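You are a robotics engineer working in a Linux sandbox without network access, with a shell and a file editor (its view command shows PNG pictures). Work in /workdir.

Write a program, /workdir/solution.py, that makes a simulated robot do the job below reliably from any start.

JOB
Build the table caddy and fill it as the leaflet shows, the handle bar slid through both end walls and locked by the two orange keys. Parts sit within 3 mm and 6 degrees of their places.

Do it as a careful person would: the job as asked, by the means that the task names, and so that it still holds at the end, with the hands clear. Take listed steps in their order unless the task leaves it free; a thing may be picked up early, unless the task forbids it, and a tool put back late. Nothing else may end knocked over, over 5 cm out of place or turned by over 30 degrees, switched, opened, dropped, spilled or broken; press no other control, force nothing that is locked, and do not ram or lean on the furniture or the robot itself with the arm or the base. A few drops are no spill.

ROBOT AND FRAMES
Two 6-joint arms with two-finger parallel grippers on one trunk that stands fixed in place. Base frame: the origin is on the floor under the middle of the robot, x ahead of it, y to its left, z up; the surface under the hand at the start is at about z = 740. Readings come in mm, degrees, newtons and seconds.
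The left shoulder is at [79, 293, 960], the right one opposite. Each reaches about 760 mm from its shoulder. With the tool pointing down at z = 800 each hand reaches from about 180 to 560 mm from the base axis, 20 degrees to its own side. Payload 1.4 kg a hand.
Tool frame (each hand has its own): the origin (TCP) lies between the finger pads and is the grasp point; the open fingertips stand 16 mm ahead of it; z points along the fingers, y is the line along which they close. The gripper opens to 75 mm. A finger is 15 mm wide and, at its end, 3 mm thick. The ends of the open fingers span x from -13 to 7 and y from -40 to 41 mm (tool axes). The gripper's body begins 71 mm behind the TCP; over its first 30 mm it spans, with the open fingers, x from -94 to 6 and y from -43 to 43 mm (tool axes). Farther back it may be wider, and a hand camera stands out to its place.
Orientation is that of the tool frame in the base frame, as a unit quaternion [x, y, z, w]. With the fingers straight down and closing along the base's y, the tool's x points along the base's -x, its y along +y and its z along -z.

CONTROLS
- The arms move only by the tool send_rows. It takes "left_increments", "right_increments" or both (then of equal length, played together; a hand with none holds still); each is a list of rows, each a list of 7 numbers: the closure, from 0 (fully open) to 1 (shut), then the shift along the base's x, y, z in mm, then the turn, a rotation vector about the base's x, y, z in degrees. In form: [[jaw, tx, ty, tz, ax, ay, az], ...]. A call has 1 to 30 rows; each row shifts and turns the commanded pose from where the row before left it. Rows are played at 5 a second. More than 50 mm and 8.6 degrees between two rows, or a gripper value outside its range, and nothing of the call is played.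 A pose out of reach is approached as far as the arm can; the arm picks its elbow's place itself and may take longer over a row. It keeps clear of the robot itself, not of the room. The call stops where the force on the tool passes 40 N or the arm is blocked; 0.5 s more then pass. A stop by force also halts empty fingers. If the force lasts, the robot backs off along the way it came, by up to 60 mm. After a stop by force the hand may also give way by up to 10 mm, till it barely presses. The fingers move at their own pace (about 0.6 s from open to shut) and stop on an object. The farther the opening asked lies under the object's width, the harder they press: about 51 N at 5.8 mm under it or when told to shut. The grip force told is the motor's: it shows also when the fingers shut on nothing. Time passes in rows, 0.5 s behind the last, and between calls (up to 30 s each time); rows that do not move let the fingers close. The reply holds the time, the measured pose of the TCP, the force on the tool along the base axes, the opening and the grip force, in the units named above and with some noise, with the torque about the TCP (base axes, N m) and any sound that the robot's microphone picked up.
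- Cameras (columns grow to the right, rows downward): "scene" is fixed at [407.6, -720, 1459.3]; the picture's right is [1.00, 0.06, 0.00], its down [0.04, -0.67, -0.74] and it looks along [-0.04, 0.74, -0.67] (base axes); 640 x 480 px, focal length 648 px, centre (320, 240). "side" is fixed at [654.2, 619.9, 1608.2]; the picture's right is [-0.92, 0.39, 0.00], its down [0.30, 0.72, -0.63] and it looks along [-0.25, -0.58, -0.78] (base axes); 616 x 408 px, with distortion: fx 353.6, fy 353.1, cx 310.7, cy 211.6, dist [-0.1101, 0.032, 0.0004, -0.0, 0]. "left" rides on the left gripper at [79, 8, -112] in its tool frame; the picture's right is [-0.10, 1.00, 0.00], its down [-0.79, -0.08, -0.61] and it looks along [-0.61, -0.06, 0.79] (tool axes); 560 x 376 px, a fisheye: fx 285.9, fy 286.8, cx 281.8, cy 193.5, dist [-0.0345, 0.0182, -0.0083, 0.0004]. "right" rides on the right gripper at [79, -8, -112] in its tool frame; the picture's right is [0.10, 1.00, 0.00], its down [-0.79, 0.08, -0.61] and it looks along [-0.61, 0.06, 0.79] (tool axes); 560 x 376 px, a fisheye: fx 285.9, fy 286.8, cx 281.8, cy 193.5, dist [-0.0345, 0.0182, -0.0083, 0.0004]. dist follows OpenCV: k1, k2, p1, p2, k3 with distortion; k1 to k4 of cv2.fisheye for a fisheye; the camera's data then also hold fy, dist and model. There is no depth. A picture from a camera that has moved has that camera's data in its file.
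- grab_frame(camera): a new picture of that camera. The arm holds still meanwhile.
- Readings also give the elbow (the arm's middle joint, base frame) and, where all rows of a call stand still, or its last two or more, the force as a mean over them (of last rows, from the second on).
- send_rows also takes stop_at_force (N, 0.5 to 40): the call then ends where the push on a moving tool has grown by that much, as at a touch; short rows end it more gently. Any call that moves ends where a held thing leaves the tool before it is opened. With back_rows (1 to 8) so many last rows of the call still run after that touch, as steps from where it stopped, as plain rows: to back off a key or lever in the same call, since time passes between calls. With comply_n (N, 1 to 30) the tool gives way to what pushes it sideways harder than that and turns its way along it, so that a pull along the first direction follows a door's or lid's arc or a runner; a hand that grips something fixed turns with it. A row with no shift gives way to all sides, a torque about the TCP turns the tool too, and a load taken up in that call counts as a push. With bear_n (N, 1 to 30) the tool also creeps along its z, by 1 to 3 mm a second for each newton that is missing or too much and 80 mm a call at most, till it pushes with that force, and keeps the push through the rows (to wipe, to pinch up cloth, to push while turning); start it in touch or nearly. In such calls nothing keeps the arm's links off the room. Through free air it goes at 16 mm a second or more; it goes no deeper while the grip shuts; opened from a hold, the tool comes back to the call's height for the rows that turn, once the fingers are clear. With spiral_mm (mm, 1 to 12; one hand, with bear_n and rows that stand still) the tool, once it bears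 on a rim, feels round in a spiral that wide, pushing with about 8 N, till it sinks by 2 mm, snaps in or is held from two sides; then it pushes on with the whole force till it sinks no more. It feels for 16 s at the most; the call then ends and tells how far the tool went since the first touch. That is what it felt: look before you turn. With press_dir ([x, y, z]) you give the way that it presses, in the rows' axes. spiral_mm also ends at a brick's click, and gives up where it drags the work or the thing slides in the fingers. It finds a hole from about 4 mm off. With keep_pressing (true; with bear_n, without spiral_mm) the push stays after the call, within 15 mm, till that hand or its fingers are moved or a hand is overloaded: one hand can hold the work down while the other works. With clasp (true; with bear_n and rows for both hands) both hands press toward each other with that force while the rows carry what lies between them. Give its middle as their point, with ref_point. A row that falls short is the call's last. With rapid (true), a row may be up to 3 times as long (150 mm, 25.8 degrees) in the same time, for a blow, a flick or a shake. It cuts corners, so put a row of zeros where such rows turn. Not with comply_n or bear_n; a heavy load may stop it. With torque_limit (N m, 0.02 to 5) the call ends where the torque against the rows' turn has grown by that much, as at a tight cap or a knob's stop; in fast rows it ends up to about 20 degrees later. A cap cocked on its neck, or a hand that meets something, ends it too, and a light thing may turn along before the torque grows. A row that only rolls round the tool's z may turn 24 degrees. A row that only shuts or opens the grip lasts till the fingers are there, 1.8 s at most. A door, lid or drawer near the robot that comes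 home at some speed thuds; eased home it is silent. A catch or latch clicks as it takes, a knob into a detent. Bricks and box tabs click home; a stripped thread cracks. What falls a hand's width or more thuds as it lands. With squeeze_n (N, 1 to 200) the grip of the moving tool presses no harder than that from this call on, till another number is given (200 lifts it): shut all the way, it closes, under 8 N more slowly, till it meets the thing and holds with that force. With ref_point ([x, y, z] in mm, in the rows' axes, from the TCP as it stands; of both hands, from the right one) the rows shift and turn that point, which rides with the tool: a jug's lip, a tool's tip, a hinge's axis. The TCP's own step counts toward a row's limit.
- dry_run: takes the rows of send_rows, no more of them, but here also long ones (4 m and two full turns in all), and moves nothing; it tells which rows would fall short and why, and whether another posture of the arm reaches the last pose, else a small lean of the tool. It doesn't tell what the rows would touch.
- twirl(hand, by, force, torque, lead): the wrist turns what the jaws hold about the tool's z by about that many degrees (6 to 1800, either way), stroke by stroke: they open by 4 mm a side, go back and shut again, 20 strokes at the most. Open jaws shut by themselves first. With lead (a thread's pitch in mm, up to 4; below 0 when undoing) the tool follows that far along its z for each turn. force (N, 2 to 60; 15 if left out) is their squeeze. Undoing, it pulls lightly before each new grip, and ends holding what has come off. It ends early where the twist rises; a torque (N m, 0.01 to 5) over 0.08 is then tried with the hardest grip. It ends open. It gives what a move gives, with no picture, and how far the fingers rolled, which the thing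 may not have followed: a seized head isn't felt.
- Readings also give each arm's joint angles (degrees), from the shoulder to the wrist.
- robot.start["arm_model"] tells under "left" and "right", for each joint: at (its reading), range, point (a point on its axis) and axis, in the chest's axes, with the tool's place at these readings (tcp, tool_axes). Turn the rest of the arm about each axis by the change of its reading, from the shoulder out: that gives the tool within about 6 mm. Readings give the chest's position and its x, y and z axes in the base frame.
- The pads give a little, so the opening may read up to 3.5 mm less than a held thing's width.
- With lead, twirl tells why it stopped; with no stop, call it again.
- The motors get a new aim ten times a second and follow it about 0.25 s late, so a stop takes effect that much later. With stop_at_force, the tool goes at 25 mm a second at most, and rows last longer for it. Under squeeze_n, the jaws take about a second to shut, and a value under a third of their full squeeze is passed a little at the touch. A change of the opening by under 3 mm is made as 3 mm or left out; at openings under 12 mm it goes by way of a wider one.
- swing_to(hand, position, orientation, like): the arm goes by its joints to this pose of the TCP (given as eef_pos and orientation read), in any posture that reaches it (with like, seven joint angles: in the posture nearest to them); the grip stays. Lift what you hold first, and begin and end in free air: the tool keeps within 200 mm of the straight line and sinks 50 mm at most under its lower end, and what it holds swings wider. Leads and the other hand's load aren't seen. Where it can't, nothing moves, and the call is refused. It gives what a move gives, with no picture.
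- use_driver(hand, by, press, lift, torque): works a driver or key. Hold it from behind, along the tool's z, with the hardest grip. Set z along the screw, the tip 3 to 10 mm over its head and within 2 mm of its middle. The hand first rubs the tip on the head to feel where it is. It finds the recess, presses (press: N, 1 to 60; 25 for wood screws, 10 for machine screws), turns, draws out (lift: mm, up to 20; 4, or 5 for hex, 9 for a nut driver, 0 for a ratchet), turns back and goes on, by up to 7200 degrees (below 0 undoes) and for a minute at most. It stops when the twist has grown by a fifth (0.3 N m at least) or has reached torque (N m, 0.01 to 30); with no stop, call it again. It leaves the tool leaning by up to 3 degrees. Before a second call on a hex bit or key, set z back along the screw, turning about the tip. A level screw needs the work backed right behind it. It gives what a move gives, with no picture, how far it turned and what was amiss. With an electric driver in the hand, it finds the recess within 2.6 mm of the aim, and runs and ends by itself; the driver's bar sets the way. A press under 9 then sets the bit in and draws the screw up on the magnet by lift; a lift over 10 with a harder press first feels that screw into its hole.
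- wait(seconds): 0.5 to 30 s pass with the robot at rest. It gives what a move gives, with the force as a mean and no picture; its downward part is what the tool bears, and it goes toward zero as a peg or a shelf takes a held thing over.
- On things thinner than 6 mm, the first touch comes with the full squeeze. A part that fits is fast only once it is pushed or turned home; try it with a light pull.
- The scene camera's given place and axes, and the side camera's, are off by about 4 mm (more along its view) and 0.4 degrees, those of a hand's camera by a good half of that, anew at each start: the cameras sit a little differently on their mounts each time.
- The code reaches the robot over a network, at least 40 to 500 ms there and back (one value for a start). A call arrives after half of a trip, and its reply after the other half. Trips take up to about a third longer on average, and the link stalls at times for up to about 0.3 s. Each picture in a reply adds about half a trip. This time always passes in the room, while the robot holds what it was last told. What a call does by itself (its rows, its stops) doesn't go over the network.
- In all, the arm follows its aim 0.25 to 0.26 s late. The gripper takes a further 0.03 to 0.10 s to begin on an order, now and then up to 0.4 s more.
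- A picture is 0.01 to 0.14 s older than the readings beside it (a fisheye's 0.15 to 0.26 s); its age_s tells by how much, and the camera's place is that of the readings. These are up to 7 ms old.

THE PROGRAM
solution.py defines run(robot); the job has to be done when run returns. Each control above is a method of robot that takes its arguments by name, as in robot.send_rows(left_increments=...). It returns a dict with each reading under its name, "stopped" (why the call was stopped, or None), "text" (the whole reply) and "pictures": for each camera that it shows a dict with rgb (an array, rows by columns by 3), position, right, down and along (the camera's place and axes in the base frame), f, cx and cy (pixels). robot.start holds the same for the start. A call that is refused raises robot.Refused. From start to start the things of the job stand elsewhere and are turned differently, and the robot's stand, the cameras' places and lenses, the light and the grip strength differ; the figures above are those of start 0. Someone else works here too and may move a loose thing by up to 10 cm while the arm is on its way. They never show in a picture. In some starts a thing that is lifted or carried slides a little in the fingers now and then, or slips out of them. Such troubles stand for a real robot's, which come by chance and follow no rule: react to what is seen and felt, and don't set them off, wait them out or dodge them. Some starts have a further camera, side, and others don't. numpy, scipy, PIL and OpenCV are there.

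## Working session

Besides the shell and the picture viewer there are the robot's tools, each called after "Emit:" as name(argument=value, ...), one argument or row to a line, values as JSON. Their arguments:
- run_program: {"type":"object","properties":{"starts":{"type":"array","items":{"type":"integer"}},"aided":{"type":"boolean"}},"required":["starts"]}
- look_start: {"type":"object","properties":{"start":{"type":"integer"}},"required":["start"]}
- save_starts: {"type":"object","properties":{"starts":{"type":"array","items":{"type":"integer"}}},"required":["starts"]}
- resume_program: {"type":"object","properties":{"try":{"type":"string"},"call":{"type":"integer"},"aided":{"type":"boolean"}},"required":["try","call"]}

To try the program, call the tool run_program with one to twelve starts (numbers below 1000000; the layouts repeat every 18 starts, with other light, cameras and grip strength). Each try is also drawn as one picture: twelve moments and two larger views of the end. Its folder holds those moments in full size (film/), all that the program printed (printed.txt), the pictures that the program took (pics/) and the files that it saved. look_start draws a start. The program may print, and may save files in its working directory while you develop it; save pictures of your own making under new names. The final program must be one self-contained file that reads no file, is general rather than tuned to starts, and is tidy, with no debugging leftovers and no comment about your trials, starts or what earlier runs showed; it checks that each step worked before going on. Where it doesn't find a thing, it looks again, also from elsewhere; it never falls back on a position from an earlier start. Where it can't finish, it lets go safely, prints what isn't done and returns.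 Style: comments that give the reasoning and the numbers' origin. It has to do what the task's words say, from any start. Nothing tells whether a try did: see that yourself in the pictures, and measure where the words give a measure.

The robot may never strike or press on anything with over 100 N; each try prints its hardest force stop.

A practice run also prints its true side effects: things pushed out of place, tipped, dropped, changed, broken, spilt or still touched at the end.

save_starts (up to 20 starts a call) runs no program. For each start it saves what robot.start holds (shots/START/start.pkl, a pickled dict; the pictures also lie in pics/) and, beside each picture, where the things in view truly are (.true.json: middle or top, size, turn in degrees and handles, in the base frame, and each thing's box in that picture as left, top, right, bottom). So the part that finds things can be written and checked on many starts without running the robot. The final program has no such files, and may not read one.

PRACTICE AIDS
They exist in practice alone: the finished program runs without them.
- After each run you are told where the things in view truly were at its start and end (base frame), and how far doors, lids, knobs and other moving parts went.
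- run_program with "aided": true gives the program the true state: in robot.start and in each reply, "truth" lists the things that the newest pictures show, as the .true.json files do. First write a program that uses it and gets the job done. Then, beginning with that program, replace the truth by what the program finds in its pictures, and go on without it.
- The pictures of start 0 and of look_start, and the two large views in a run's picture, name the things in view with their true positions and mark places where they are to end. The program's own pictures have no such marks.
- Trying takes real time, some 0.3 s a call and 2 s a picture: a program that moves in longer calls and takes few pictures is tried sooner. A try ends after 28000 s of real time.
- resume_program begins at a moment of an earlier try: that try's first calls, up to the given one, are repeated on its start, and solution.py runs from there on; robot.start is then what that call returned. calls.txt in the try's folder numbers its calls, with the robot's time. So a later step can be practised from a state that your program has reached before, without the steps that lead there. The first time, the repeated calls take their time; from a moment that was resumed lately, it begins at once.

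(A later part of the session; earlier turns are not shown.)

```bash
cd /workdir; cat dev/s20_view.py dev/s25_find.py
```

```text
from s10_shapes import *

# ---------------------------------------------------------------- pictures and edges

TABLE = 740.0
# Which blend of red, green and blue falls across an edge: greenness, yellowness, brightness. The first
# two are nil for both the cut edges and the table, so a thin strip of cut edge doesn't mislead them.
SIGNS = np.float32([(-1, 1, 0), (1, 0, -1), (1 / 3, 1 / 3, 1 / 3)])


def soft(value, none, full):
    return np.clip((value - none) / (full - none), 0, 1)


class View:
    """One picture with its lens, and how well each pixel matches each paint."""

    def __init__(self, picture):
        self.told = pose(picture["position"], Rotation.from_matrix(
            np.c_[picture["right"], picture["down"], picture["along"]]).as_matrix())
        self.pose = self.told
        self.focal = np.array([picture["f"], picture.get("fy", picture["f"])], float)
        self.centre = np.array([picture["cx"], picture["cy"]], float)
        self.dist = np.r_[picture.get("dist", []), np.zeros(5)][:5]
        self.fisheye = picture.get("model") == "fisheye"
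        self.raw = np.asarray(picture["rgb"])[..., :3].astype(np.float32)
        self.size = np.array(self.raw.shape[1::-1])
        self.fitted = []
        self.judge_colours()

    def pixels(self, points):
        p = (np.asarray(points, float) - self.pose[:3, 3]) @ self.pose[:3, :3]
        k = self.dist
        if self.fisheye:
            radius = np.hypot(p[..., 0], p[..., 1]) + 1e-9
            angle = np.arctan2(radius, p[..., 2])
            a2 = np.minimum(angle, 1.3) ** 2
            flat = p[..., :2] * (angle * (1 + a2 * (k[0] + a2 * (k[1] + a2 * (k[2] + a2 * k[3])))) / radius)[..., None]
        else:
            flat = p[..., :2] / np.maximum(p[..., 2:], 1e-3)
            r2 = np.minimum(np.sum(flat ** 2, -1, keepdims=True), 1.5)
            flat = flat * (1 + r2 * (k[0] + r2 * (k[1] + r2 * k[4])))
        return flat * self.focal + self.centre

    def rays(self, pixels):
        flat = (np.asarray(pixels, float) - self.centre) / self.focal
        seen = np.linalg.norm(flat, axis=-1, keepdims=True) + 1e-9
        a, k = seen, self.dist
        for _ in range(5):
            a2 = a * a
            a = seen / (1 + a2 * (k[0] + a2 * (k[1] + a2 * ((k[2] + a2 * k[3]) if self.fisheye else k[4]))))
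        angle = a if self.fisheye else np.arctan(a)
        return np.concatenate([flat / seen * np.sin(angle), np.cos(angle)], -1) @ self.pose[:3, :3].T

    def inside(self, pixels, margin=4):
        # a fisheye's picture ends in a circle of about 300 px
        return (np.all((pixels > margin) & (pixels < self.size - 1 - margin), -1)
                & (np.linalg.norm(pixels - self.centre, axis=-1) < (290 if self.fisheye else 1e4)))

    def table_colour(self):
        """The brightest and bluest third of what lies where the table should be: wood and floor are yellower."""
        spots = self.pixels(np.stack(np.meshgrid(np.arange(290, 640, 5.0), np.arange(-450, 450, 5.0), TABLE), -1).reshape(-1, 3))
        spots = np.int32(spots[self.inside(spots)])
        colours = (self.raw[spots[:, 1], spots[:, 0]] if len(spots) > 100 else self.raw[::4, ::4].reshape(-1, 3)) + 1
        pale = colours.min(1)
        return np.median(colours[pale >= np.percentile(pale, 70)], 0)

    def judge_colours(self):
        self.image = self.raw / np.float32(self.table_colour())
        red, green, blue = cv2.split(cv2.GaussianBlur(self.image, (0, 0), 0.6) + 0.02)
        self.warm, self.cool, self.bright = warm, cool, bright = np.log(red / green), np.log(blue / green), green
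        neutral = soft(np.abs(warm), 0.25, 0.15) * soft(np.abs(cool), 0.25, 0.15)
        self.match = np.zeros((HIDDEN + 1,) + green.shape, np.float32)
        self.match[GREEN] = soft(warm, -0.1, -0.3)
        self.match[WOOD] = soft(cool, -0.2, -0.35) * soft(warm, -0.05, 0.05) * soft(warm, 0.5, 0.35) * soft(bright, 0.1, 0.18)
        self.match[ORANGE] = soft(cool, -0.3, -0.5) * soft(warm, 0.3, 0.45) * soft(bright, 0.06, 0.12)
        self.match[GREY] = neutral * soft(bright, 0.12, 0.2) * soft(bright, 0.75, 0.6)
        self.match[CUT] = soft(bright, 0.36, 0.24) * soft(warm, -0.2, -0.05)
        self.match[RED] = soft(warm, 0.5, 0.8) * soft(cool, -0.45, -0.3)
        self.match[YELLOW] = soft(cool, -0.6, -0.9) * soft(warm, 0.55, 0.4) * soft(warm, -0.1, 0.0)
        self.match[BLACK] = neutral * soft(bright, 0.55, 0.42)
        self.match[WHITE] = neutral * soft(bright, 0.3, 0.45)

    def prepare_search(self, robot):
        """Mark what the robot's bodies leave in sight, and how clearly each pixel lies on an edge, and of which direction."""
        grid = np.stack(np.meshgrid(*(np.arange(1.5, size, 4) for size in self.size)), -1)
        clear = np.isinf(self.cast(robot, self.rays(grid.reshape(-1, 2)))[0]).reshape(grid.shape[:2]) & self.inside(grid, 1)
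        self.clear = cv2.resize(cv2.erode(np.uint8(clear), np.ones((3, 3))), tuple(self.size.tolist()), interpolation=cv2.INTER_NEAREST)[None]
        smooth = cv2.GaussianBlur(self.image, (0, 0), 1.0)
        dx, dy = (cv2.Sobel(smooth, cv2.CV_32F, *order) / 8 for order in ((1, 0), (0, 1)))
        power = np.mean(dx * dx + dy * dy, 2)
        power += 6 * np.percentile(power[self.clear[0] > 0], 25) + 0.002 ** 2   # an edge has to stand out of the grain
        self.grain = np.array([cv2.GaussianBlur(np.mean(part, 2) / power, (0, 0), 0.8) for part in (dx * dx - dy * dy, 2 * dx * dy)])

    def sees(self, pixels):
        return self.lookup(self.clear, 0, pixels) * self.inside(pixels, 1)

    def edge_evidence(self, points, along):
        """From -1 to 1: whether an edge runs through each point in that direction; and whether the point is in sight."""
        at = self.pixels(points)
        u, v = np.moveaxis(unit(self.pixels(points + along) - at), -1, 0)
        return self.lookup(self.grain, 0, at) * (v * v - u * u) - self.lookup(self.grain, 1, at) * 2 * u * v, self.sees(at)

    def lookup(self, maps, which, pixels):
        cell = np.int32(np.clip(pixels + 0.5, 0, self.size - 1))
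        return maps[which, cell[..., 1], cell[..., 0]]

    def cast(self, bodies, rays):
        """Distance and paint of the nearest body along each ray."""
        far, paint = np.full(len(rays), np.inf), np.zeros(len(rays), int)
        for shape, place in bodies:
            back = inv(place @ shape.axes)
            distance, colour = shape.cast(put(back, self.pose[:3, 3]), rays @ back[:3, :3].T)
            nearer = distance < far
            far[nearer], paint[nearer] = distance[nearer], colour[nearer]
        return far, paint

    def edges(self, bodies, count=None):
        """The edge points of the first `count` bodies that should show: body, place, direction, paint, sign."""
        eye, found = self.pose[:3, 3], [np.zeros((0, 11))]
        for index, (shape, place) in enumerate(bodies[:count]):
            if shape.marks is None:
                continue
            frame, marks = place @ shape.axes, shape.marks
            sight = unit(put(inv(frame), eye) - marks[:, :3])
            face, flank = np.sum(sight * marks[:, 6:9], 1), np.sum(sight * marks[:, 9:12], 1)
            outline = marks[:, 13] < 0
            shown = np.where(outline, face * flank < 0, (face > 0) | (flank > 0))
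            paint = np.where(outline | (face > 0), marks[:, 12], CUT)
            # a step from the edge onto the face that shows
            inward = -np.where((face > 0)[:, None], marks[:, 9:12], marks[:, 6:9])
            found.append(np.c_[np.full(len(marks), index), put(frame, marks[:, :3]), marks[:, 3:6] @ frame[:3, :3].T,
                               inward @ frame[:3, :3].T, paint][shown])
        found = np.vstack(found)
        found = found[self.inside(self.pixels(found[:, 1:4]))]
        points = found[:, 1:4]
        at = self.pixels(points)
        along = self.pixels(points + found[:, 4:7]) - at
        normal = unit(np.c_[along[:, 1], -along[:, 0]])
        normal *= -np.sign(np.sum(normal * (self.pixels(points + 0.1 * found[:, 7:10]) - at), 1))[:, None]
        probes = at + np.array([-0.4, -1.8, 0.6, 1.8])[:, None, None] * normal
        far, paints = (a.reshape(4, -1) for a in self.cast(bodies, self.rays(probes.reshape(-1, 2))))
        paint, distance = found[:, 10].astype(int), np.linalg.norm(points - eye, axis=1)
        clear = ((np.abs(far[0] - distance) < np.where(paint > CUT, 12, 6)) & (paints[0] == paint) & (paints[1] == paint)
                 & (far[2] > distance - 3) & (np.linalg.norm(along, axis=1) > 0.25)
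                 & np.all((paints[2:] != paint) & (paints[2:] != HIDDEN), 0))
        sign = np.select([paint == GREEN, (paint == WOOD) | (paint == ORANGE), paint > CUT], [0, 1, -1], 2)
        sense = np.where((paint == CUT) | ((paint == GREY) & (paints[3] == NOTHING)), -1.0, 1.0)
        clear &= (sign < 2) | ((paints[2] == paints[3]) & (np.isin(paints[3], (NOTHING, CUT)) | ((paints[3] == WOOD) & (paint == CUT))))
        return dict(body=found[clear, 0].astype(int), point=points[clear], at=at[clear], normal=normal[clear],
                    paint=paint[clear], sign=sign[clear], sense=sense[clear])

    def across(self, image, at, normal, steps):
        """Colours along a line across each edge; three lines side by side, against the grain of the picture."""
        line = np.float32(at[:, None] + steps[:, None] * normal[:, None])
        sideways = np.float32(np.c_[normal[:, 1], -normal[:, 0]])[:, None]
        return line, sum(cv2.remap(image, line + side * sideways, None, cv2.INTER_LINEAR, borderMode=cv2.BORDER_REPLICATE)
                         for side in (-0.8, 0, 0.8)) / 3

    def seek(self, edges, reach):
        """Search across each edge, `reach` px either way: the offset found and its trust (0..1)."""
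        at, normal, paint = edges["at"], edges["normal"], edges["paint"][:, None]
        steps = np.arange(-np.ceil(reach) - 2, np.ceil(reach) + 2.1, 0.5)
        line, colour = self.across(self.image, at, normal, steps)
        change = (colour[:, 2:-6] + colour[:, 3:-5] - colour[:, 5:-3] - colour[:, 6:-2]) / 2
        fall = np.where(edges["sign"][:, None] < 0, np.linalg.norm(change, axis=2) / 1.7,   # any change at a bottle's outline
                        np.sum(change * (SIGNS[edges["sign"]] * edges["sense"][:, None])[:, None], 2))
        match = self.lookup(self.match, paint, line)
        inner = np.maximum(match[:, 1:-7], match[:, :-8])
        outer = np.minimum(match[:, 7:-1], match[:, 8:]) * (paint != WHITE)
        trust = inner * (1 - 0.8 * outer) * soft(fall, 0.008, 0.04)
        trust[:, 1:-1] *= (fall[:, 1:-1] >= fall[:, :-2]) & (fall[:, 1:-1] > fall[:, 2:])
        trust[:, [0, -1]] = 0
        steps = steps[4:-4]
        best = np.clip(np.argmax(trust * np.sqrt(np.abs(fall)) * np.exp(-(steps / reach) ** 2), 1), 1, len(steps) - 2)
        rows = np.arange(len(at))
        before, peak, after = fall[rows, best - 1], fall[rows, best], fall[rows, best + 1]
        offset = steps[best] + 0.25 * np.clip((after - before) / np.maximum(2 * peak - before - after, 1e-6), -1, 1)
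        offset += self.halfway(at + offset[:, None] * normal, normal, np.isin(edges["sign"], (0, 1))) * (paint[:, 0] != WHITE)
        return offset, trust[rows, best] * self.inside(at + offset[:, None] * normal, 2)

    def halfway(self, at, normal, coloured):
        """Where the light is half the inner colour: a lens blurs linear light, which makes bright things look larger."""
        light = self.across(self.image ** 2, at, normal, np.arange(-2.5, 2.6, 0.5))[1]
        inner, outer = light[:, :2].mean(1), light[:, -2:].mean(1)
        share = np.sum(inner * outer, 1) / (np.sum(outer ** 2, 1) + 0.1 * np.sum(inner ** 2, 1) + 1e-9)
        key = inner - np.where(coloured, share, 1)[:, None] * outer
        part = np.sum((light[:, 2:-2] - outer[:, None]) * key[:, None], 2) / (np.sum((inner - outer) * key, 1)[:, None] + 1e-9)
        return np.clip((np.clip(part, 0, 1).sum(1) - 3.5) * 0.5, -0.8, 0.8)

    def slopes(self, points):
        """How far each point moves in the picture (px) for a twist of its body: points x 2 x 6."""
        at = self.pixels(points)
        push = np.stack([self.pixels(points + 0.1 * axis) - at for axis in (X, Y, Z)], 2) / 0.1
        return np.concatenate([push, np.cross(points[:, None], push)], 2)

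    def hunt(self, edges, moves, spread, rng):
        """Random search, narrowing step by step, for where most edges have their paint inside and not outside.

        moves: the points' shifts in the picture (points x 2 x causes) for one sigma of each cause; spread: their size in px."""
        pick = np.unique(np.int32(np.linspace(0, len(moves) - 1, 140)))
        at, out, paint = np.float32(edges["at"][pick]), np.float32(edges["normal"][pick]), edges["paint"][pick]
        moves = np.float32(moves[pick].reshape(-1, moves.shape[2]).T)
        # the steps shrink most along the causes that move the picture most
        power, ways = np.linalg.eigh(moves @ moves.T / len(pick))
        size = np.sqrt(np.maximum(power, 1e-9))
        tries, width = 1.3 * rng.standard_normal((int(np.clip(150 * spread, 400, 3000)), len(moves))), spread
        while True:
            spots = at + (np.float32(tries) @ moves).reshape(len(tries), -1, 2)
            score = -0.004 * np.sum(tries ** 2, 1)
            for probe in (1.5, np.clip(width / 3, 2.5, 7)):
                score += np.mean(self.lookup(self.match, paint, spots - probe * out)
                                 * (1 - self.lookup(self.match, paint, spots + probe * out)), 1) / 2
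            best = tries[np.argsort(-score)[:20]]
            if width < 1.5:
                return best[0]
            width /= 1.8
            steps = rng.standard_normal((500, len(moves))) * np.minimum(0.45 * width / size, 0.5) @ ways.T
            tries = np.vstack([best, best[np.int32(20 * rng.random(500) ** 2)] + steps])
from s20_view import *

# ---------------------------------------------------------------- searching the table

CELL = 2.5
AREA = np.stack(np.meshgrid(np.arange(170, 780, CELL), np.arange(-480, 660, CELL), indexing="ij"), -1)   # all that the arms reach


def peaks(score, count, apart):
    """Indices of the highest cells that lie at least `apart` cells from each other."""
    score, found = score.copy(), []
    for _ in range(count):
        i, j = np.unravel_index(np.argmax(score), score.shape)
        found.append((i, j))
        score[max(i - apart, 0):i + apart + 1, max(j - apart, 0):j + apart + 1] = -np.inf
    return found


def plate_guesses(views, shape, height, allowed, count):
    """Poses at which a level plate's outline has its paint inside and not around it, best first."""
    points = np.dstack([AREA, np.full(AREA.shape[:2], height + shape.high)])
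    total, weight = np.zeros((2,) + AREA.shape[:2], np.float32)
    for view in views:
        at = view.pixels(points)
        total += view.sees(at) * (view.lookup(view.match, shape.paint, at) - 0.3)
        weight += view.sees(at)
    evidence, yaws, scores = total / (weight + 0.3), np.arange(-90, 90, 5.0), []
    size = int(np.linalg.norm(shape.box[1, :2]) / CELL) + 7
    for yaw in yaws:
        inner = np.zeros((2 * size + 1,) * 2, np.uint8)
        cv2.fillPoly(inner, [np.int32(np.round(shape.loops[0] @ rot(Z, yaw)[:2, :2].T / CELL + size))[:, ::-1]], 1)
        band = cv2.dilate(inner, cv2.getStructuringElement(cv2.MORPH_ELLIPSE, (11, 11))) - inner
        scores.append(cv2.filter2D(evidence, -1, np.float32(inner / inner.sum() - 0.8 * band / band.sum()), borderType=cv2.BORDER_CONSTANT))
    best, which = np.where(allowed, np.max(scores, 0), -1), np.argmax(scores, 0)
    return [level(*AREA[cell], height, yaws[which[cell]]) for cell in peaks(best, count, size // 3) if best[cell] > 0.12]


def bottle_scores(views, shape, spots, hiding):
    """How much each spot looks like this bottle's place: edges along its outline and its paint within, over all views."""
    (radius, low), (_, high) = shape.profiles[0][1:3]
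    cap = shape.profiles[1][1]
    # (radius, height, angle from the side that faces the camera, whether the edge runs upright)
    marks = np.array([(radius, z, side * 90, 1) for z in np.linspace(10, high - 4, 6) for side in (1, -1)]
                     + [(radius, low, angle, 0) for angle in (-60, -35, -12, 12, 35, 60)]
                     + [(*cap, angle, 0) for angle in (-160, -125, -50, 0, 50, 125, 160)]
                     + [(*shape.profiles[1][0], angle, 0) for angle in (-45, 0, 45)])
    feet = np.c_[spots, np.full(len(spots), TABLE)]
    total, weight = np.zeros((2, len(spots)))
    for view in views:
        toward = view.pose[:3, 3] - feet
        angle = np.arctan2(toward[:, 1:2], toward[:, :1]) + np.radians(marks[:, 2])
        outward = np.stack([np.cos(angle), np.sin(angle), 0 * angle], -1)
        edge, seen = view.edge_evidence(feet[:, None] + marks[:, :1] * outward + marks[:, 1:2] * Z,
                                        np.where(marks[:, 3:] > 0, Z, np.cross(Z, outward)))
        core = feet[:, None] + np.array([(0, 0, 14), (0, 0, 55), (0, 0, cap[1] - 3), (11, 0, 35), (-11, 0, 35), (0, 11, 35), (0, -11, 35)])
        at = view.pixels(core)
        paint = np.sum(view.lookup(view.match, shape.paint, at) * view.sees(at), 1) / np.maximum(view.sees(at).sum(1), 1)
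        share = seen.mean(1) * np.minimum(1, 1.5 * view.focal[0] / np.linalg.norm(toward, axis=1))
        share *= view.cast(hiding, unit(40 * Z - toward))[0] > np.linalg.norm(toward, axis=1)
        total += share * paint ** 2 * (np.sum(edge * seen, 1) / np.maximum(seen.sum(1), 1) + 0.25 * (shape.paint != WHITE))
        weight += share
    return total / (weight + 0.5)


def bottle_guesses(views, shape, allowed, hiding, count):
    coarse = allowed & ((np.indices(allowed.shape).sum(0) % 2) == 0)
    scores = np.zeros(allowed.shape)
    scores[coarse] = bottle_scores(views, shape, AREA[coarse], hiding)
    return [(scores[cell], level(*AREA[cell], TABLE)) for cell in peaks(scores, count, 12)]


def table_front(views, before):
    """The x of the table's near edge: the line along y, at the table's height, on which all views show an edge."""
    xs = np.arange(130, before, 1.5)
    points = np.stack(np.meshgrid(xs, np.arange(-250, 400, 6.0), TABLE, indexing="ij"), -1)[:, :, 0]
    found = [view.edge_evidence(points, Y) for view in views]
    score = sum(np.sum(edge * seen, 1) for edge, seen in found) / (sum(seen.sum(1) for _, seen in found) + 40)
    return xs[np.argmax(score)], score.max()
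```

```bash
cd /workdir; cat dev/s30_chain.py dev/s40_belief.py dev/s50_hand.py
```

```text
from s25_find import *

# ---------------------------------------------------------------- the arms' geometry

JOINTS = [0, 1, 3, 4, 5, 6]   # the third of the seven readings belongs to no joint


class Chain:
    """An arm as a turning plane with three pitch joints, a side joint and a roll; solved in closed form.

    Its six angles (degrees) are: the plane's azimuth; the upper arm's pitch from straight up; the
    elbow's bend; the wrist's bend; the lean out of the plane; the roll about the tool's z."""

    def __init__(self, model, chest):
        point, axis = np.array(model["point"])[JOINTS] + chest, np.array(model["axis"])[JOINTS]
        tool = pose(np.array(model["tcp"]) + chest, Rotation.from_matrix(np.array(model["tool_axes"]).T).as_matrix())
        wrist = point[5] + axis[5] * ((point[4] - point[5]) @ axis[5])   # where the last two axes meet
        self.root = np.r_[point[0, :2], point[1, 2]]
        self.offset = np.linalg.norm(point[1] - self.root)
        self.links = np.linalg.norm([point[2] - point[1], point[3] - point[2], wrist - point[3]], axis=1)
        self.wrist = put(inv(tool), wrist)
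        now = self.solve(tool)
        self.signs = np.sign(np.sum(axis * self.place(now)[2], 1))
        self.zero = now - self.signs * np.array(model["at"])[JOINTS]
        self.limits = np.sort(self.zero[:, None] + self.signs[:, None] * np.array(model["range"])[JOINTS], 1)
        self.limits[2, 0] = 6   # the elbow is to stay short of straight

    def read(self, tool, angles):
        """The angles that best fit both the pose reading (good to 0.1 mm and 0.1 degrees) and the joints' readings."""
        direct = self.zero + self.signs * np.array(angles)[JOINTS]
        now = self.place(direct)[0]
        slopes = np.linalg.solve(twists(pose(now[:3, 3])), self.twists(direct))
        return direct + np.linalg.solve(slopes.T @ slopes + 1.5 * np.eye(6), slopes.T @ np.concatenate(gap(now, tool)))

    def margin(self, q):
        """Degrees that each joint has left to its nearer limit."""
        return np.minimum(q - self.limits[:, 0], self.limits[:, 1] - q)

    def place(self, q):
        """Tool poses, and a point and the axis of each joint, for one or many sets of angles."""
        q = np.radians(q)[..., None]
        out = np.cos(q[..., 0, :]) * X + np.sin(q[..., 0, :]) * Y
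        across = np.cos(q[..., 0, :]) * Y - np.sin(q[..., 0, :]) * X
        points, pitch = [self.root + 0 * out, self.root + self.offset * out], 0
        for i in range(3):
            pitch = pitch + q[..., 1 + i, :]
            ahead = np.sin(pitch) * out + np.cos(pitch) * Z
            points.append(points[-1] + self.links[i] * ahead)
        x0 = np.cos(pitch) * out - np.sin(pitch) * Z
        z = np.cos(q[..., 4, :]) * ahead - np.sin(q[..., 4, :]) * across
        y0 = np.cos(q[..., 4, :]) * across + np.sin(q[..., 4, :]) * ahead
        cosine, sine = np.cos(q[..., 5, :]), np.sin(q[..., 5, :])
        tool = np.zeros(out.shape[:-1] + (4, 4))
        tool[..., :3, :3] = np.stack([cosine * x0 + sine * y0, cosine * y0 - sine * x0, z], -1)
        tool[..., :3, 3], tool[..., 3, 3] = points[-1] - tool[..., :3, :3] @ self.wrist, 1
        return tool, np.stack(points + points[-1:], -2), np.stack([Z + 0 * out, across, across, across, x0, z], -2)

    def solve(self, tool):
        """Angles for one or many tool poses. Past full reach the elbow's bend comes out negative."""
        wrist = tool[..., :3, 3] + tool[..., :3, :3] @ self.wrist - self.root
        azimuth = np.arctan2(wrist[..., 1], wrist[..., 0])
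        cosine, sine = np.cos(azimuth)[..., None], np.sin(azimuth)[..., None]
        out, across, z = cosine * X + sine * Y, cosine * Y - sine * X, tool[..., :3, 2]
        pitch = np.pi - np.arctan2(np.sum(z * out, -1), -z[..., 2])
        lean = -np.arcsin(np.clip(np.sum(z * across, -1), -1, 1))
        x0 = np.cos(pitch)[..., None] * out - np.sin(pitch)[..., None] * Z
        roll = np.arctan2(-np.sum(x0 * tool[..., :3, 1], -1), np.sum(x0 * tool[..., :3, 0], -1))
        a, b, c = self.links
        far = np.hypot(wrist[..., 0], wrist[..., 1]) - self.offset - c * np.sin(pitch)
        high = wrist[..., 2] - c * np.cos(pitch)
        bend = (far ** 2 + high ** 2 - a * a - b * b) / (2 * a * b)
        elbow = np.arccos(np.clip(bend, -1, 1))
        shoulder = np.arctan2(far, high) - np.arctan2(b * np.sin(elbow), a + b * np.cos(elbow))
        return np.degrees(np.stack([azimuth, shoulder, elbow - np.maximum(bend - 1, 0), pitch - shoulder - elbow, lean, roll], -1))

    def twists(self, q):
        """Columns: how the hand moves for one degree of each joint."""
        _, points, axes = self.place(q)
        return np.radians(np.vstack([np.cross(points, axes).T, axes.T]))

    def loads(self, q):
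        """Torque (N m) of the arm's own weight on each joint; the masses (kg) are estimates."""
        tool, points, axes = self.place(q)
        hand = tool[..., :3, 3] + tool[..., :3, :3] @ np.array([-44.0, 0, -130])
        masses = [(1.2, points[..., 1:3, :].mean(-2), 1), (1.0, points[..., 2:4, :].mean(-2), 2), (0.4, points[..., 3, :], 3), (0.9, hand, 5)]
        lever = np.cross(Z, axes)
        return sum(-9.8e-3 * mass * np.sum((at[..., None, :] - points) * lever, -1) * (np.arange(6) <= last) for mass, at, last in masses)


def read_pose(reply, side):
    return pose(reply[side + "_eef_pos"], Rotation.from_quat(reply[side + "_orientation"]).as_matrix())
from s30_chain import *

# ---------------------------------------------------------------- what is believed about the scene

EXACT = np.zeros(6)


def flat(mm, degrees):
    """Doubt about something that stands on a level surface."""
    return np.array([mm, mm, 0, 0, 0, degrees], float)


def free(mm, degrees):
    return np.array([mm] * 3 + [degrees] * 3, float)


class Frame:
    """A pose relative to a parent frame (or to the room), with six uncertain numbers of its own."""

    def __init__(self, belief, name="", shape=None):
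        self.belief, self.name, self.shape = belief, name, shape
        self.slot = belief.extend(np.zeros(6), EXACT)
        self.parent, self.anchor = None, None

    def attach(self, parent, local, doubt):
        self.parent, self.anchor = parent, local
        self.belief.renew(self.slot, 0, doubt)
        return self

    def loosen(self, doubt):
        self.belief.cov[self.slot, self.slot] += np.diag(np.square(doubt))

    def known(self):
        return self.anchor is not None and (self.parent is None or self.parent.known())

    def local(self):
        return self.anchor @ nudge(self.belief.x[self.slot])

    def pose(self):
        return self.local() if self.parent is None else self.parent.pose() @ self.local()

    def slopes(self):
        """The frame's twist for each number of the belief."""
        slopes = np.zeros((6, len(self.belief.x))) if self.parent is None else self.parent.slopes()
        slopes[:, self.slot] += twists(self.pose())
        return slopes

    def doubt(self, other=None):
        """Sigmas of the pose along its own axes, relative to another frame."""
        slopes = np.linalg.solve(twists(self.pose()), self.slopes() - (0 if other is None else other.slopes()))
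        return np.sqrt(np.maximum(np.diag(slopes @ self.belief.cov @ slopes.T), 0))


class Belief:
    """A Kalman filter over the arms' errors, the cameras' mounts and the poses of all things."""

    def __init__(self):
        self.x, self.cov = np.zeros(0), np.zeros((0, 0))
        self.rng = np.random.default_rng(0)

    def extend(self, mean, doubt):
        slot = slice(len(self.x), len(self.x) + len(mean))
        self.x, self.cov = np.r_[self.x, mean], np.pad(self.cov, (0, len(mean)))
        self.renew(slot, mean, doubt)
        return slot

    def renew(self, slot, mean, doubt):
        self.x[slot], self.cov[slot], self.cov[:, slot] = mean, 0, 0
        self.cov[slot, slot] = np.diag(np.square(doubt))

    def relate(self, things, camera):
        """Each thing's motion against the camera, along its own axes, for each number of the belief."""
        seen_from = camera.slopes()
        return np.vstack([np.linalg.solve(twists(thing.pose()), thing.slopes() - seen_from) for thing in things])

    def outline(self, view, camera, things, others):
        """The things' edge points, with how they move in the picture when each thing moves along its axes."""
        view.pose = camera.pose()
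        places = [thing.pose() for thing in things]
        edges = view.edges([(thing.shape, place) for thing, place in zip(things, places)] + others(things), len(things))
        slopes, moves = view.slopes(edges["point"]), np.zeros((len(edges["at"]), 2, 6 * len(things)))
        for i, place in enumerate(places):
            rows = edges["body"] == i
            moves[rows, :, 6 * i:6 * i + 6] = slopes[rows] @ twists(place)
        return edges, moves

    def fit(self, view, camera, things, others):
        """Update from one picture, the best known things first. Gives each visible thing's share of edges found.

        others(things) lists all other bodies that may hide something."""
        support = {}
        while True:
            things = [thing for thing in things if thing not in support]
            if not things:
                return support
            edges, moves = self.outline(view, camera, things, others)
            visible = [i for i in range(len(things)) if np.sum(edges["body"] == i) >= 8]
            if not visible:
                return support
            relation = self.relate(things, camera)
            cov = relation @ self.cov @ relation.T

            def spreads(cov):
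                blur = np.sqrt(np.maximum(np.sum(moves @ cov * moves, (1, 2)), 0))
                return {i: np.mean(blur[edges["body"] == i]) for i in visible}

            spread = spreads(cov)
            leader = min(visible, key=lambda i: (spread[i] + 1) / np.sum(edges["body"] == i) ** 0.25)
            own = slice(6 * leader, 6 * leader + 6)
            left = spreads(cov - cov[:, own] @ np.linalg.solve(cov[own, own] + 1e-6 * np.eye(6), cov[own]))
            batch = [things[i] for i in visible if left[i] < 2.0]   # all that is fixed once the leader is
            support.update(self.settle(view, camera, batch, others))

    def settle(self, view, camera, things, others, least=0.3):
        """Fit things that move together. If the picture doesn't bear the fit out, the belief stays as it was."""
        start, count = self.x.copy(), 6 * len(things)
        edges, moves = self.outline(view, camera, things, others)
        relation = self.relate(things, camera)
        cov = relation @ self.cov @ relation.T
        spread = np.mean(np.sqrt(np.maximum(np.sum(moves @ cov * moves, (1, 2)), 0)))
        if spread > 2 and np.any(edges["paint"] != WHITE):
            power, ways = np.linalg.eigh(cov)
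            keep = power > 1e-3
            causes = view.hunt(edges, moves @ (ways[:, keep] * np.sqrt(power[keep])), spread, self.rng)
            self.x = start + self.cov @ relation.T @ (ways[:, keep] / np.sqrt(power[keep])) @ causes
        for reach in (6, 3.5, 2.2, 2) if spread > 1 else (3.5, 2):
            edges, moves = self.outline(view, camera, things, others)
            if len(moves) == 0:
                self.x = start
                return dict.fromkeys(things, 0.0)
            offset, trust = view.seek(edges, reach)
            # Besides the poses, each kind of edge may look a little fat or thin, and each shape is a little off its drawing.
            slopes = np.c_[np.sum(moves * edges["normal"][:, :, None], 1), edges["sign"][:, None] == np.arange(-1, 3)]
            relation = np.vstack([self.relate(things, camera), np.zeros((4, len(start)))])
            cov = relation @ self.cov @ relation.T + np.diag(np.r_[np.tile(free(0.06, 0.05), len(things)), [0.4, 0.2, 0.2, 0.2]] ** 2)
            prior, step = np.linalg.inv(cov), np.zeros(count + 4)
            moved = relation @ (self.x - start)
            for width in (0.45 * reach, 0.3 * reach, 0.25 * reach, 0.25 * reach):
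                weight = trust / (1 + ((offset - slopes @ step) / width) ** 2) / 0.55 ** 2
                after = np.linalg.inv(slopes.T @ (slopes * weight[:, None]) + prior)
                step = after @ (slopes.T @ (weight * offset) - prior @ moved)
            gain = self.cov @ relation.T @ prior
            self.x = start + gain @ (moved + step)
        found = (trust > 0.3) & (np.abs(offset - slopes @ step) < 0.8)
        support = {thing: np.sum(found[edges["body"] == i]) / max(np.sum(edges["body"] == i), 8) for i, thing in enumerate(things)}
        view.fitted.append(dict(edges, found=found, trust=trust, miss=offset - slopes @ step))
        missing = [thing for thing in things if support[thing] < least]
        if missing:
            self.x = start
            rest = [thing for thing in things if thing not in missing]
            support.update(self.settle(view, camera, rest, others) if rest else {})
        else:
            self.cov = self.cov - gain @ (cov - after) @ gain.T
            self.cov = (self.cov + self.cov.T) / 2
        view.pose = camera.pose()
        return support


class Linkage:
    """Where an arm's tool truly is: the readings' angles are off by a few degrees, and the wrist sags."""

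    def __init__(self, belief, chain):
        self.belief, self.chain, self.q, self.memo = belief, chain, None, None
        self.root = Frame(belief).attach(None, pose(chain.root), free(12, 0.7))
        self.offsets = belief.extend(np.zeros(6), np.full(6, 2.8))
        self.sag = belief.extend([0, 0.06, 0, 1, 1, 0], [0, 0.15, 0.4, 0.5, 0.5, 0])   # degrees per N m
        self.play = belief.extend(np.zeros(6), EXACT)

    def known(self):
        return True

    def read(self, q):
        """Take new readings. The gears' play is open again in each joint that moved, and the rest drifts a little."""
        moved = np.full(6, 90.0) if self.q is None else np.abs(q - self.q)
        self.q, self.memo, belief, keep = q, None, self.belief, np.exp(-moved / 0.5)
        belief.x[self.play] *= keep
        belief.cov[self.play] *= keep[:, None]
        belief.cov[:, self.play] *= keep
        belief.cov[self.play, self.play] += np.diag((1 - keep ** 2) * np.array([0.1, 0.06, 0.08, 0.1, 0.15, 0.15]) ** 2)
        belief.cov[self.offsets, self.offsets] += np.eye(6) * 0.01 ** 2 * moved.max() / 10

    def errors(self, q):
        x = self.belief.x
        return x[self.offsets] + x[self.sag] * self.chain.loads(q) + x[self.play]

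    def footing(self):
        return self.root.pose() @ pose(-self.chain.root)

    def place(self, q):
        """As Chain.place, but as things truly are at these readings."""
        footing = self.footing()
        tool, points, axes = self.chain.place(q + self.errors(q))
        return footing @ tool, put(footing, points), axes @ footing[:3, :3].T

    def pose(self):
        if self.memo is None or not np.array_equal(self.memo[0], self.belief.x):
            self.memo = self.belief.x.copy(), self.place(self.q)[0]
        return self.memo[1]

    def solve(self, tool):
        """The readings at which the tool truly stands at these poses."""
        true = self.chain.solve(inv(self.footing()) @ tool)
        return true - self.errors(true - self.belief.x[self.offsets])

    def slopes(self):
        footing, slopes = self.footing(), self.root.slopes()
        joints = twists(footing) @ np.diag([1, 1, 1, *np.degrees([1, 1, 1])]) @ self.chain.twists(self.q + self.errors(self.q))
        slopes[:, self.offsets], slopes[:, self.play], slopes[:, self.sag] = joints, joints, joints * self.chain.loads(self.q)
        return slopes
from s40_belief import *

# ---------------------------------------------------------------- moving an arm

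WIDE = 75.0   # the gripper's full opening
# Friction holds each joint still until its aim is about this many degrees ahead.
STICTION = np.array([0.05, 0.2, 0.08, 0.38, 0.38, 0.48])


class Trouble(Exception):
    """A step can't go on as planned."""


class Hand:
    """One arm with its gripper and camera. Poses are true ones; q are angles as the robot reads them."""

    def __init__(self, robot, belief, side):
        start = robot.start
        self.robot, self.side = robot, side
        self.chain = Chain(start["arm_model"][side], start["chest position"])
        self.arm, self.tool = Linkage(belief, self.chain), Frame(belief)
        self.aim, self.bias, self.closure, self.load = read_pose(start, side), np.zeros(6), 0.0, None
        self.lens = View(start["pictures"][side])
        self.camera = Frame(belief).attach(self.tool, inv(self.aim) @ self.lens.told, free(2.5, 0.3))
        self.tips = [Frame(belief, "fingertip", fingertip(sign)) for sign in (1, -1)]
        self.read(start)

    def read(self, reply):
        self.q = self.chain.read(read_pose(reply, self.side), reply[self.side + "_joint angles"])
        self.opening = reply[self.side + "_gripper_width"]
        self.arm.read(self.q)
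        self.tool.attach(self.arm, np.eye(4), free(0.12, 0.06))   # the readings' noise

    def pose(self):
        return self.tool.pose()

    def solve(self, tools):
        return self.arm.solve(np.asarray(tools) @ inv(self.tool.local()))

    def reaches(self, tools, spare=0.5):
        return bool(np.all(self.chain.margin(self.solve(tools)) > spare))

    def balls(self, q, extra):
        """Centres and radii of balls that cover the arm: `extra` (in tool axes) first, then eleven for the links."""
        tool, joint, axis = self.arm.place(np.atleast_2d(q))
        fixed = np.einsum("nij,bj->nbi", tool[:, :3, :3], extra[:, :3]) + tool[:, None, :3, 3]
        upper, fore = joint[:, 2] - joint[:, 1], joint[:, 3] - joint[:, 2]
        back = unit(np.cross(fore, axis[:, 2]))   # the forearm's housing lies to this side of its axis
        links = [(joint[:, 4], 42), (joint[:, 4] - 52 * axis[:, 4], 44), (joint[:, 3], 44)]
        links += [(joint[:, 2] + share * fore + 50 * (1 - share) * back, 42) for share in (0.75, 0.5, 0.25)]
        links += [(joint[:, 2] + 20 * back, 66)] + [(joint[:, 1] + share * upper, 40) for share in (0.75, 0.5, 0.25, 0)]
        return np.concatenate([fixed, np.stack([at for at, _ in links], 1)], 1), np.r_[extra[:, 3], [r for _, r in links]]

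    def send(self, aims, **options):
        """Play commanded poses, one a row. True if all of them ran."""
        for first in range(0, len(aims), 30):
            rows, aim = [], self.aim
            for goal in aims[first:first + 30]:   # the robot rounds each row to a tenth, so the rest goes into the next one
                shift, spin = np.round(gap(aim, goal), 1)
                aim = pose(aim[:3, 3] + shift, turn(np.radians(spin)) @ aim[:3, :3])
                rows.append([round(self.closure, 2), *shift.tolist(), *spin.tolist()])
            reply = self.robot.send_rows(**{self.side + "_increments": rows}, **options)
            self.read(reply)
            self.aim = aim
            if reply["stopped"] or any("out of reach" in key for key in reply):
                self.aim = read_pose(reply, self.side)   # the robot goes on from where it got to
                return False
        return True

    def follow(self, path, rest=1, pressed=False, **options):
        """Go through these angles, one set a row, each joint's aim leading by its friction."""
        way, aims = np.clip((self.chain.solve(self.aim) - self.q - self.bias) / STICTION, -1, 1), []
        for before, q in zip([self.q] + list(path), path):
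            way = np.clip(way + (q - before) / 0.12, -1, 1)
            aims.append(q + way * STICTION + self.bias)
        poses = [self.aim]
        for aim in self.chain.place(np.array(aims + aims[-1:] * rest))[0]:   # no row may be longer than 50 mm or 8.6 degrees
            last, (shift, spin) = poses[-1], gap(poses[-1], aim)
            count = int(max(np.linalg.norm(shift) / 48, np.linalg.norm(spin) / 8.3)) + 1
            poses += [blend(last, aim, (i + 1) / count) for i in range(count)]
        ran = self.send(poses[1:], **options)
        if ran and not pressed:   # what is still missing in free air is a load's weight
            self.bias += 0.25 * np.clip(path[-1] - self.q, -1, 1)
        return ran

    def trace(self, tools, **options):
        path = self.solve(tools)
        if np.any(self.chain.margin(path) < [0, 0, -5, 0, 0, 0]):
            raise Trouble(f"the {self.side} hand can't reach")
        return self.follow(path, **options)

    def glide(self, goal, pace=8.0, **options):
        """A straight line at `pace` mm a row, slower at its end."""
        now = self.pose()
        shift, spin = gap(now, goal)
        count = int(max(np.linalg.norm(shift) / pace, np.linalg.norm(spin) / (pace / 3)) * 1.3) + 1
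        shares = np.sin(np.pi / 2 * np.arange(1, count + 1) / count)
        return self.trace([blend(now, goal, share) for share in shares], **options)

    def arrive(self, goal, within=0.7, pace=8.0):
        """Go straight to a pose in free air and correct what friction left over."""
        for _ in range(3):
            shift, spin = gap(self.pose(), goal)
            if np.linalg.norm(shift) < within and np.linalg.norm(spin) < 0.5 * within:
                return
            if not self.glide(goal, pace):
                raise Trouble(f"the {self.side} hand ran into something")

    def travel(self, corners):
        """Follow straight lines in joint space, slowing down at each corner."""
        path = []
        for a, b in zip([self.q] + corners, corners):
            tools = self.chain.place(np.linspace(a, b, 9))[0]
            steps = np.array([[np.linalg.norm(part) for part in gap(p, n)] for p, n in zip(tools, tools[1:])])
            rows = max(8 * np.max(steps / (32, 7)), np.abs(b - a).max() / 7)   # 160 mm and 35 degrees a second
            speed = np.minimum(1, (np.minimum(np.arange(int(rows) + 3), np.arange(int(rows) + 3)[::-1]) + 1) / 3)
            path += list(a + (b - a) * (np.cumsum(speed) / speed.sum())[:, None])
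        if not self.follow(path):
            raise Trouble(f"the {self.side} hand was stopped on its way")

    def relax(self):
        """Stop pushing: aim at where the arm is."""
        self.send([self.chain.place(self.q)[0]] * 2)

    def open(self, width):
        self.closure = 1 - width / WIDE
        self.send([self.aim] * 2)

    def shut(self, force=200):
        self.closure = 1.0
        self.send([self.aim] * 4, squeeze_n=force)
```

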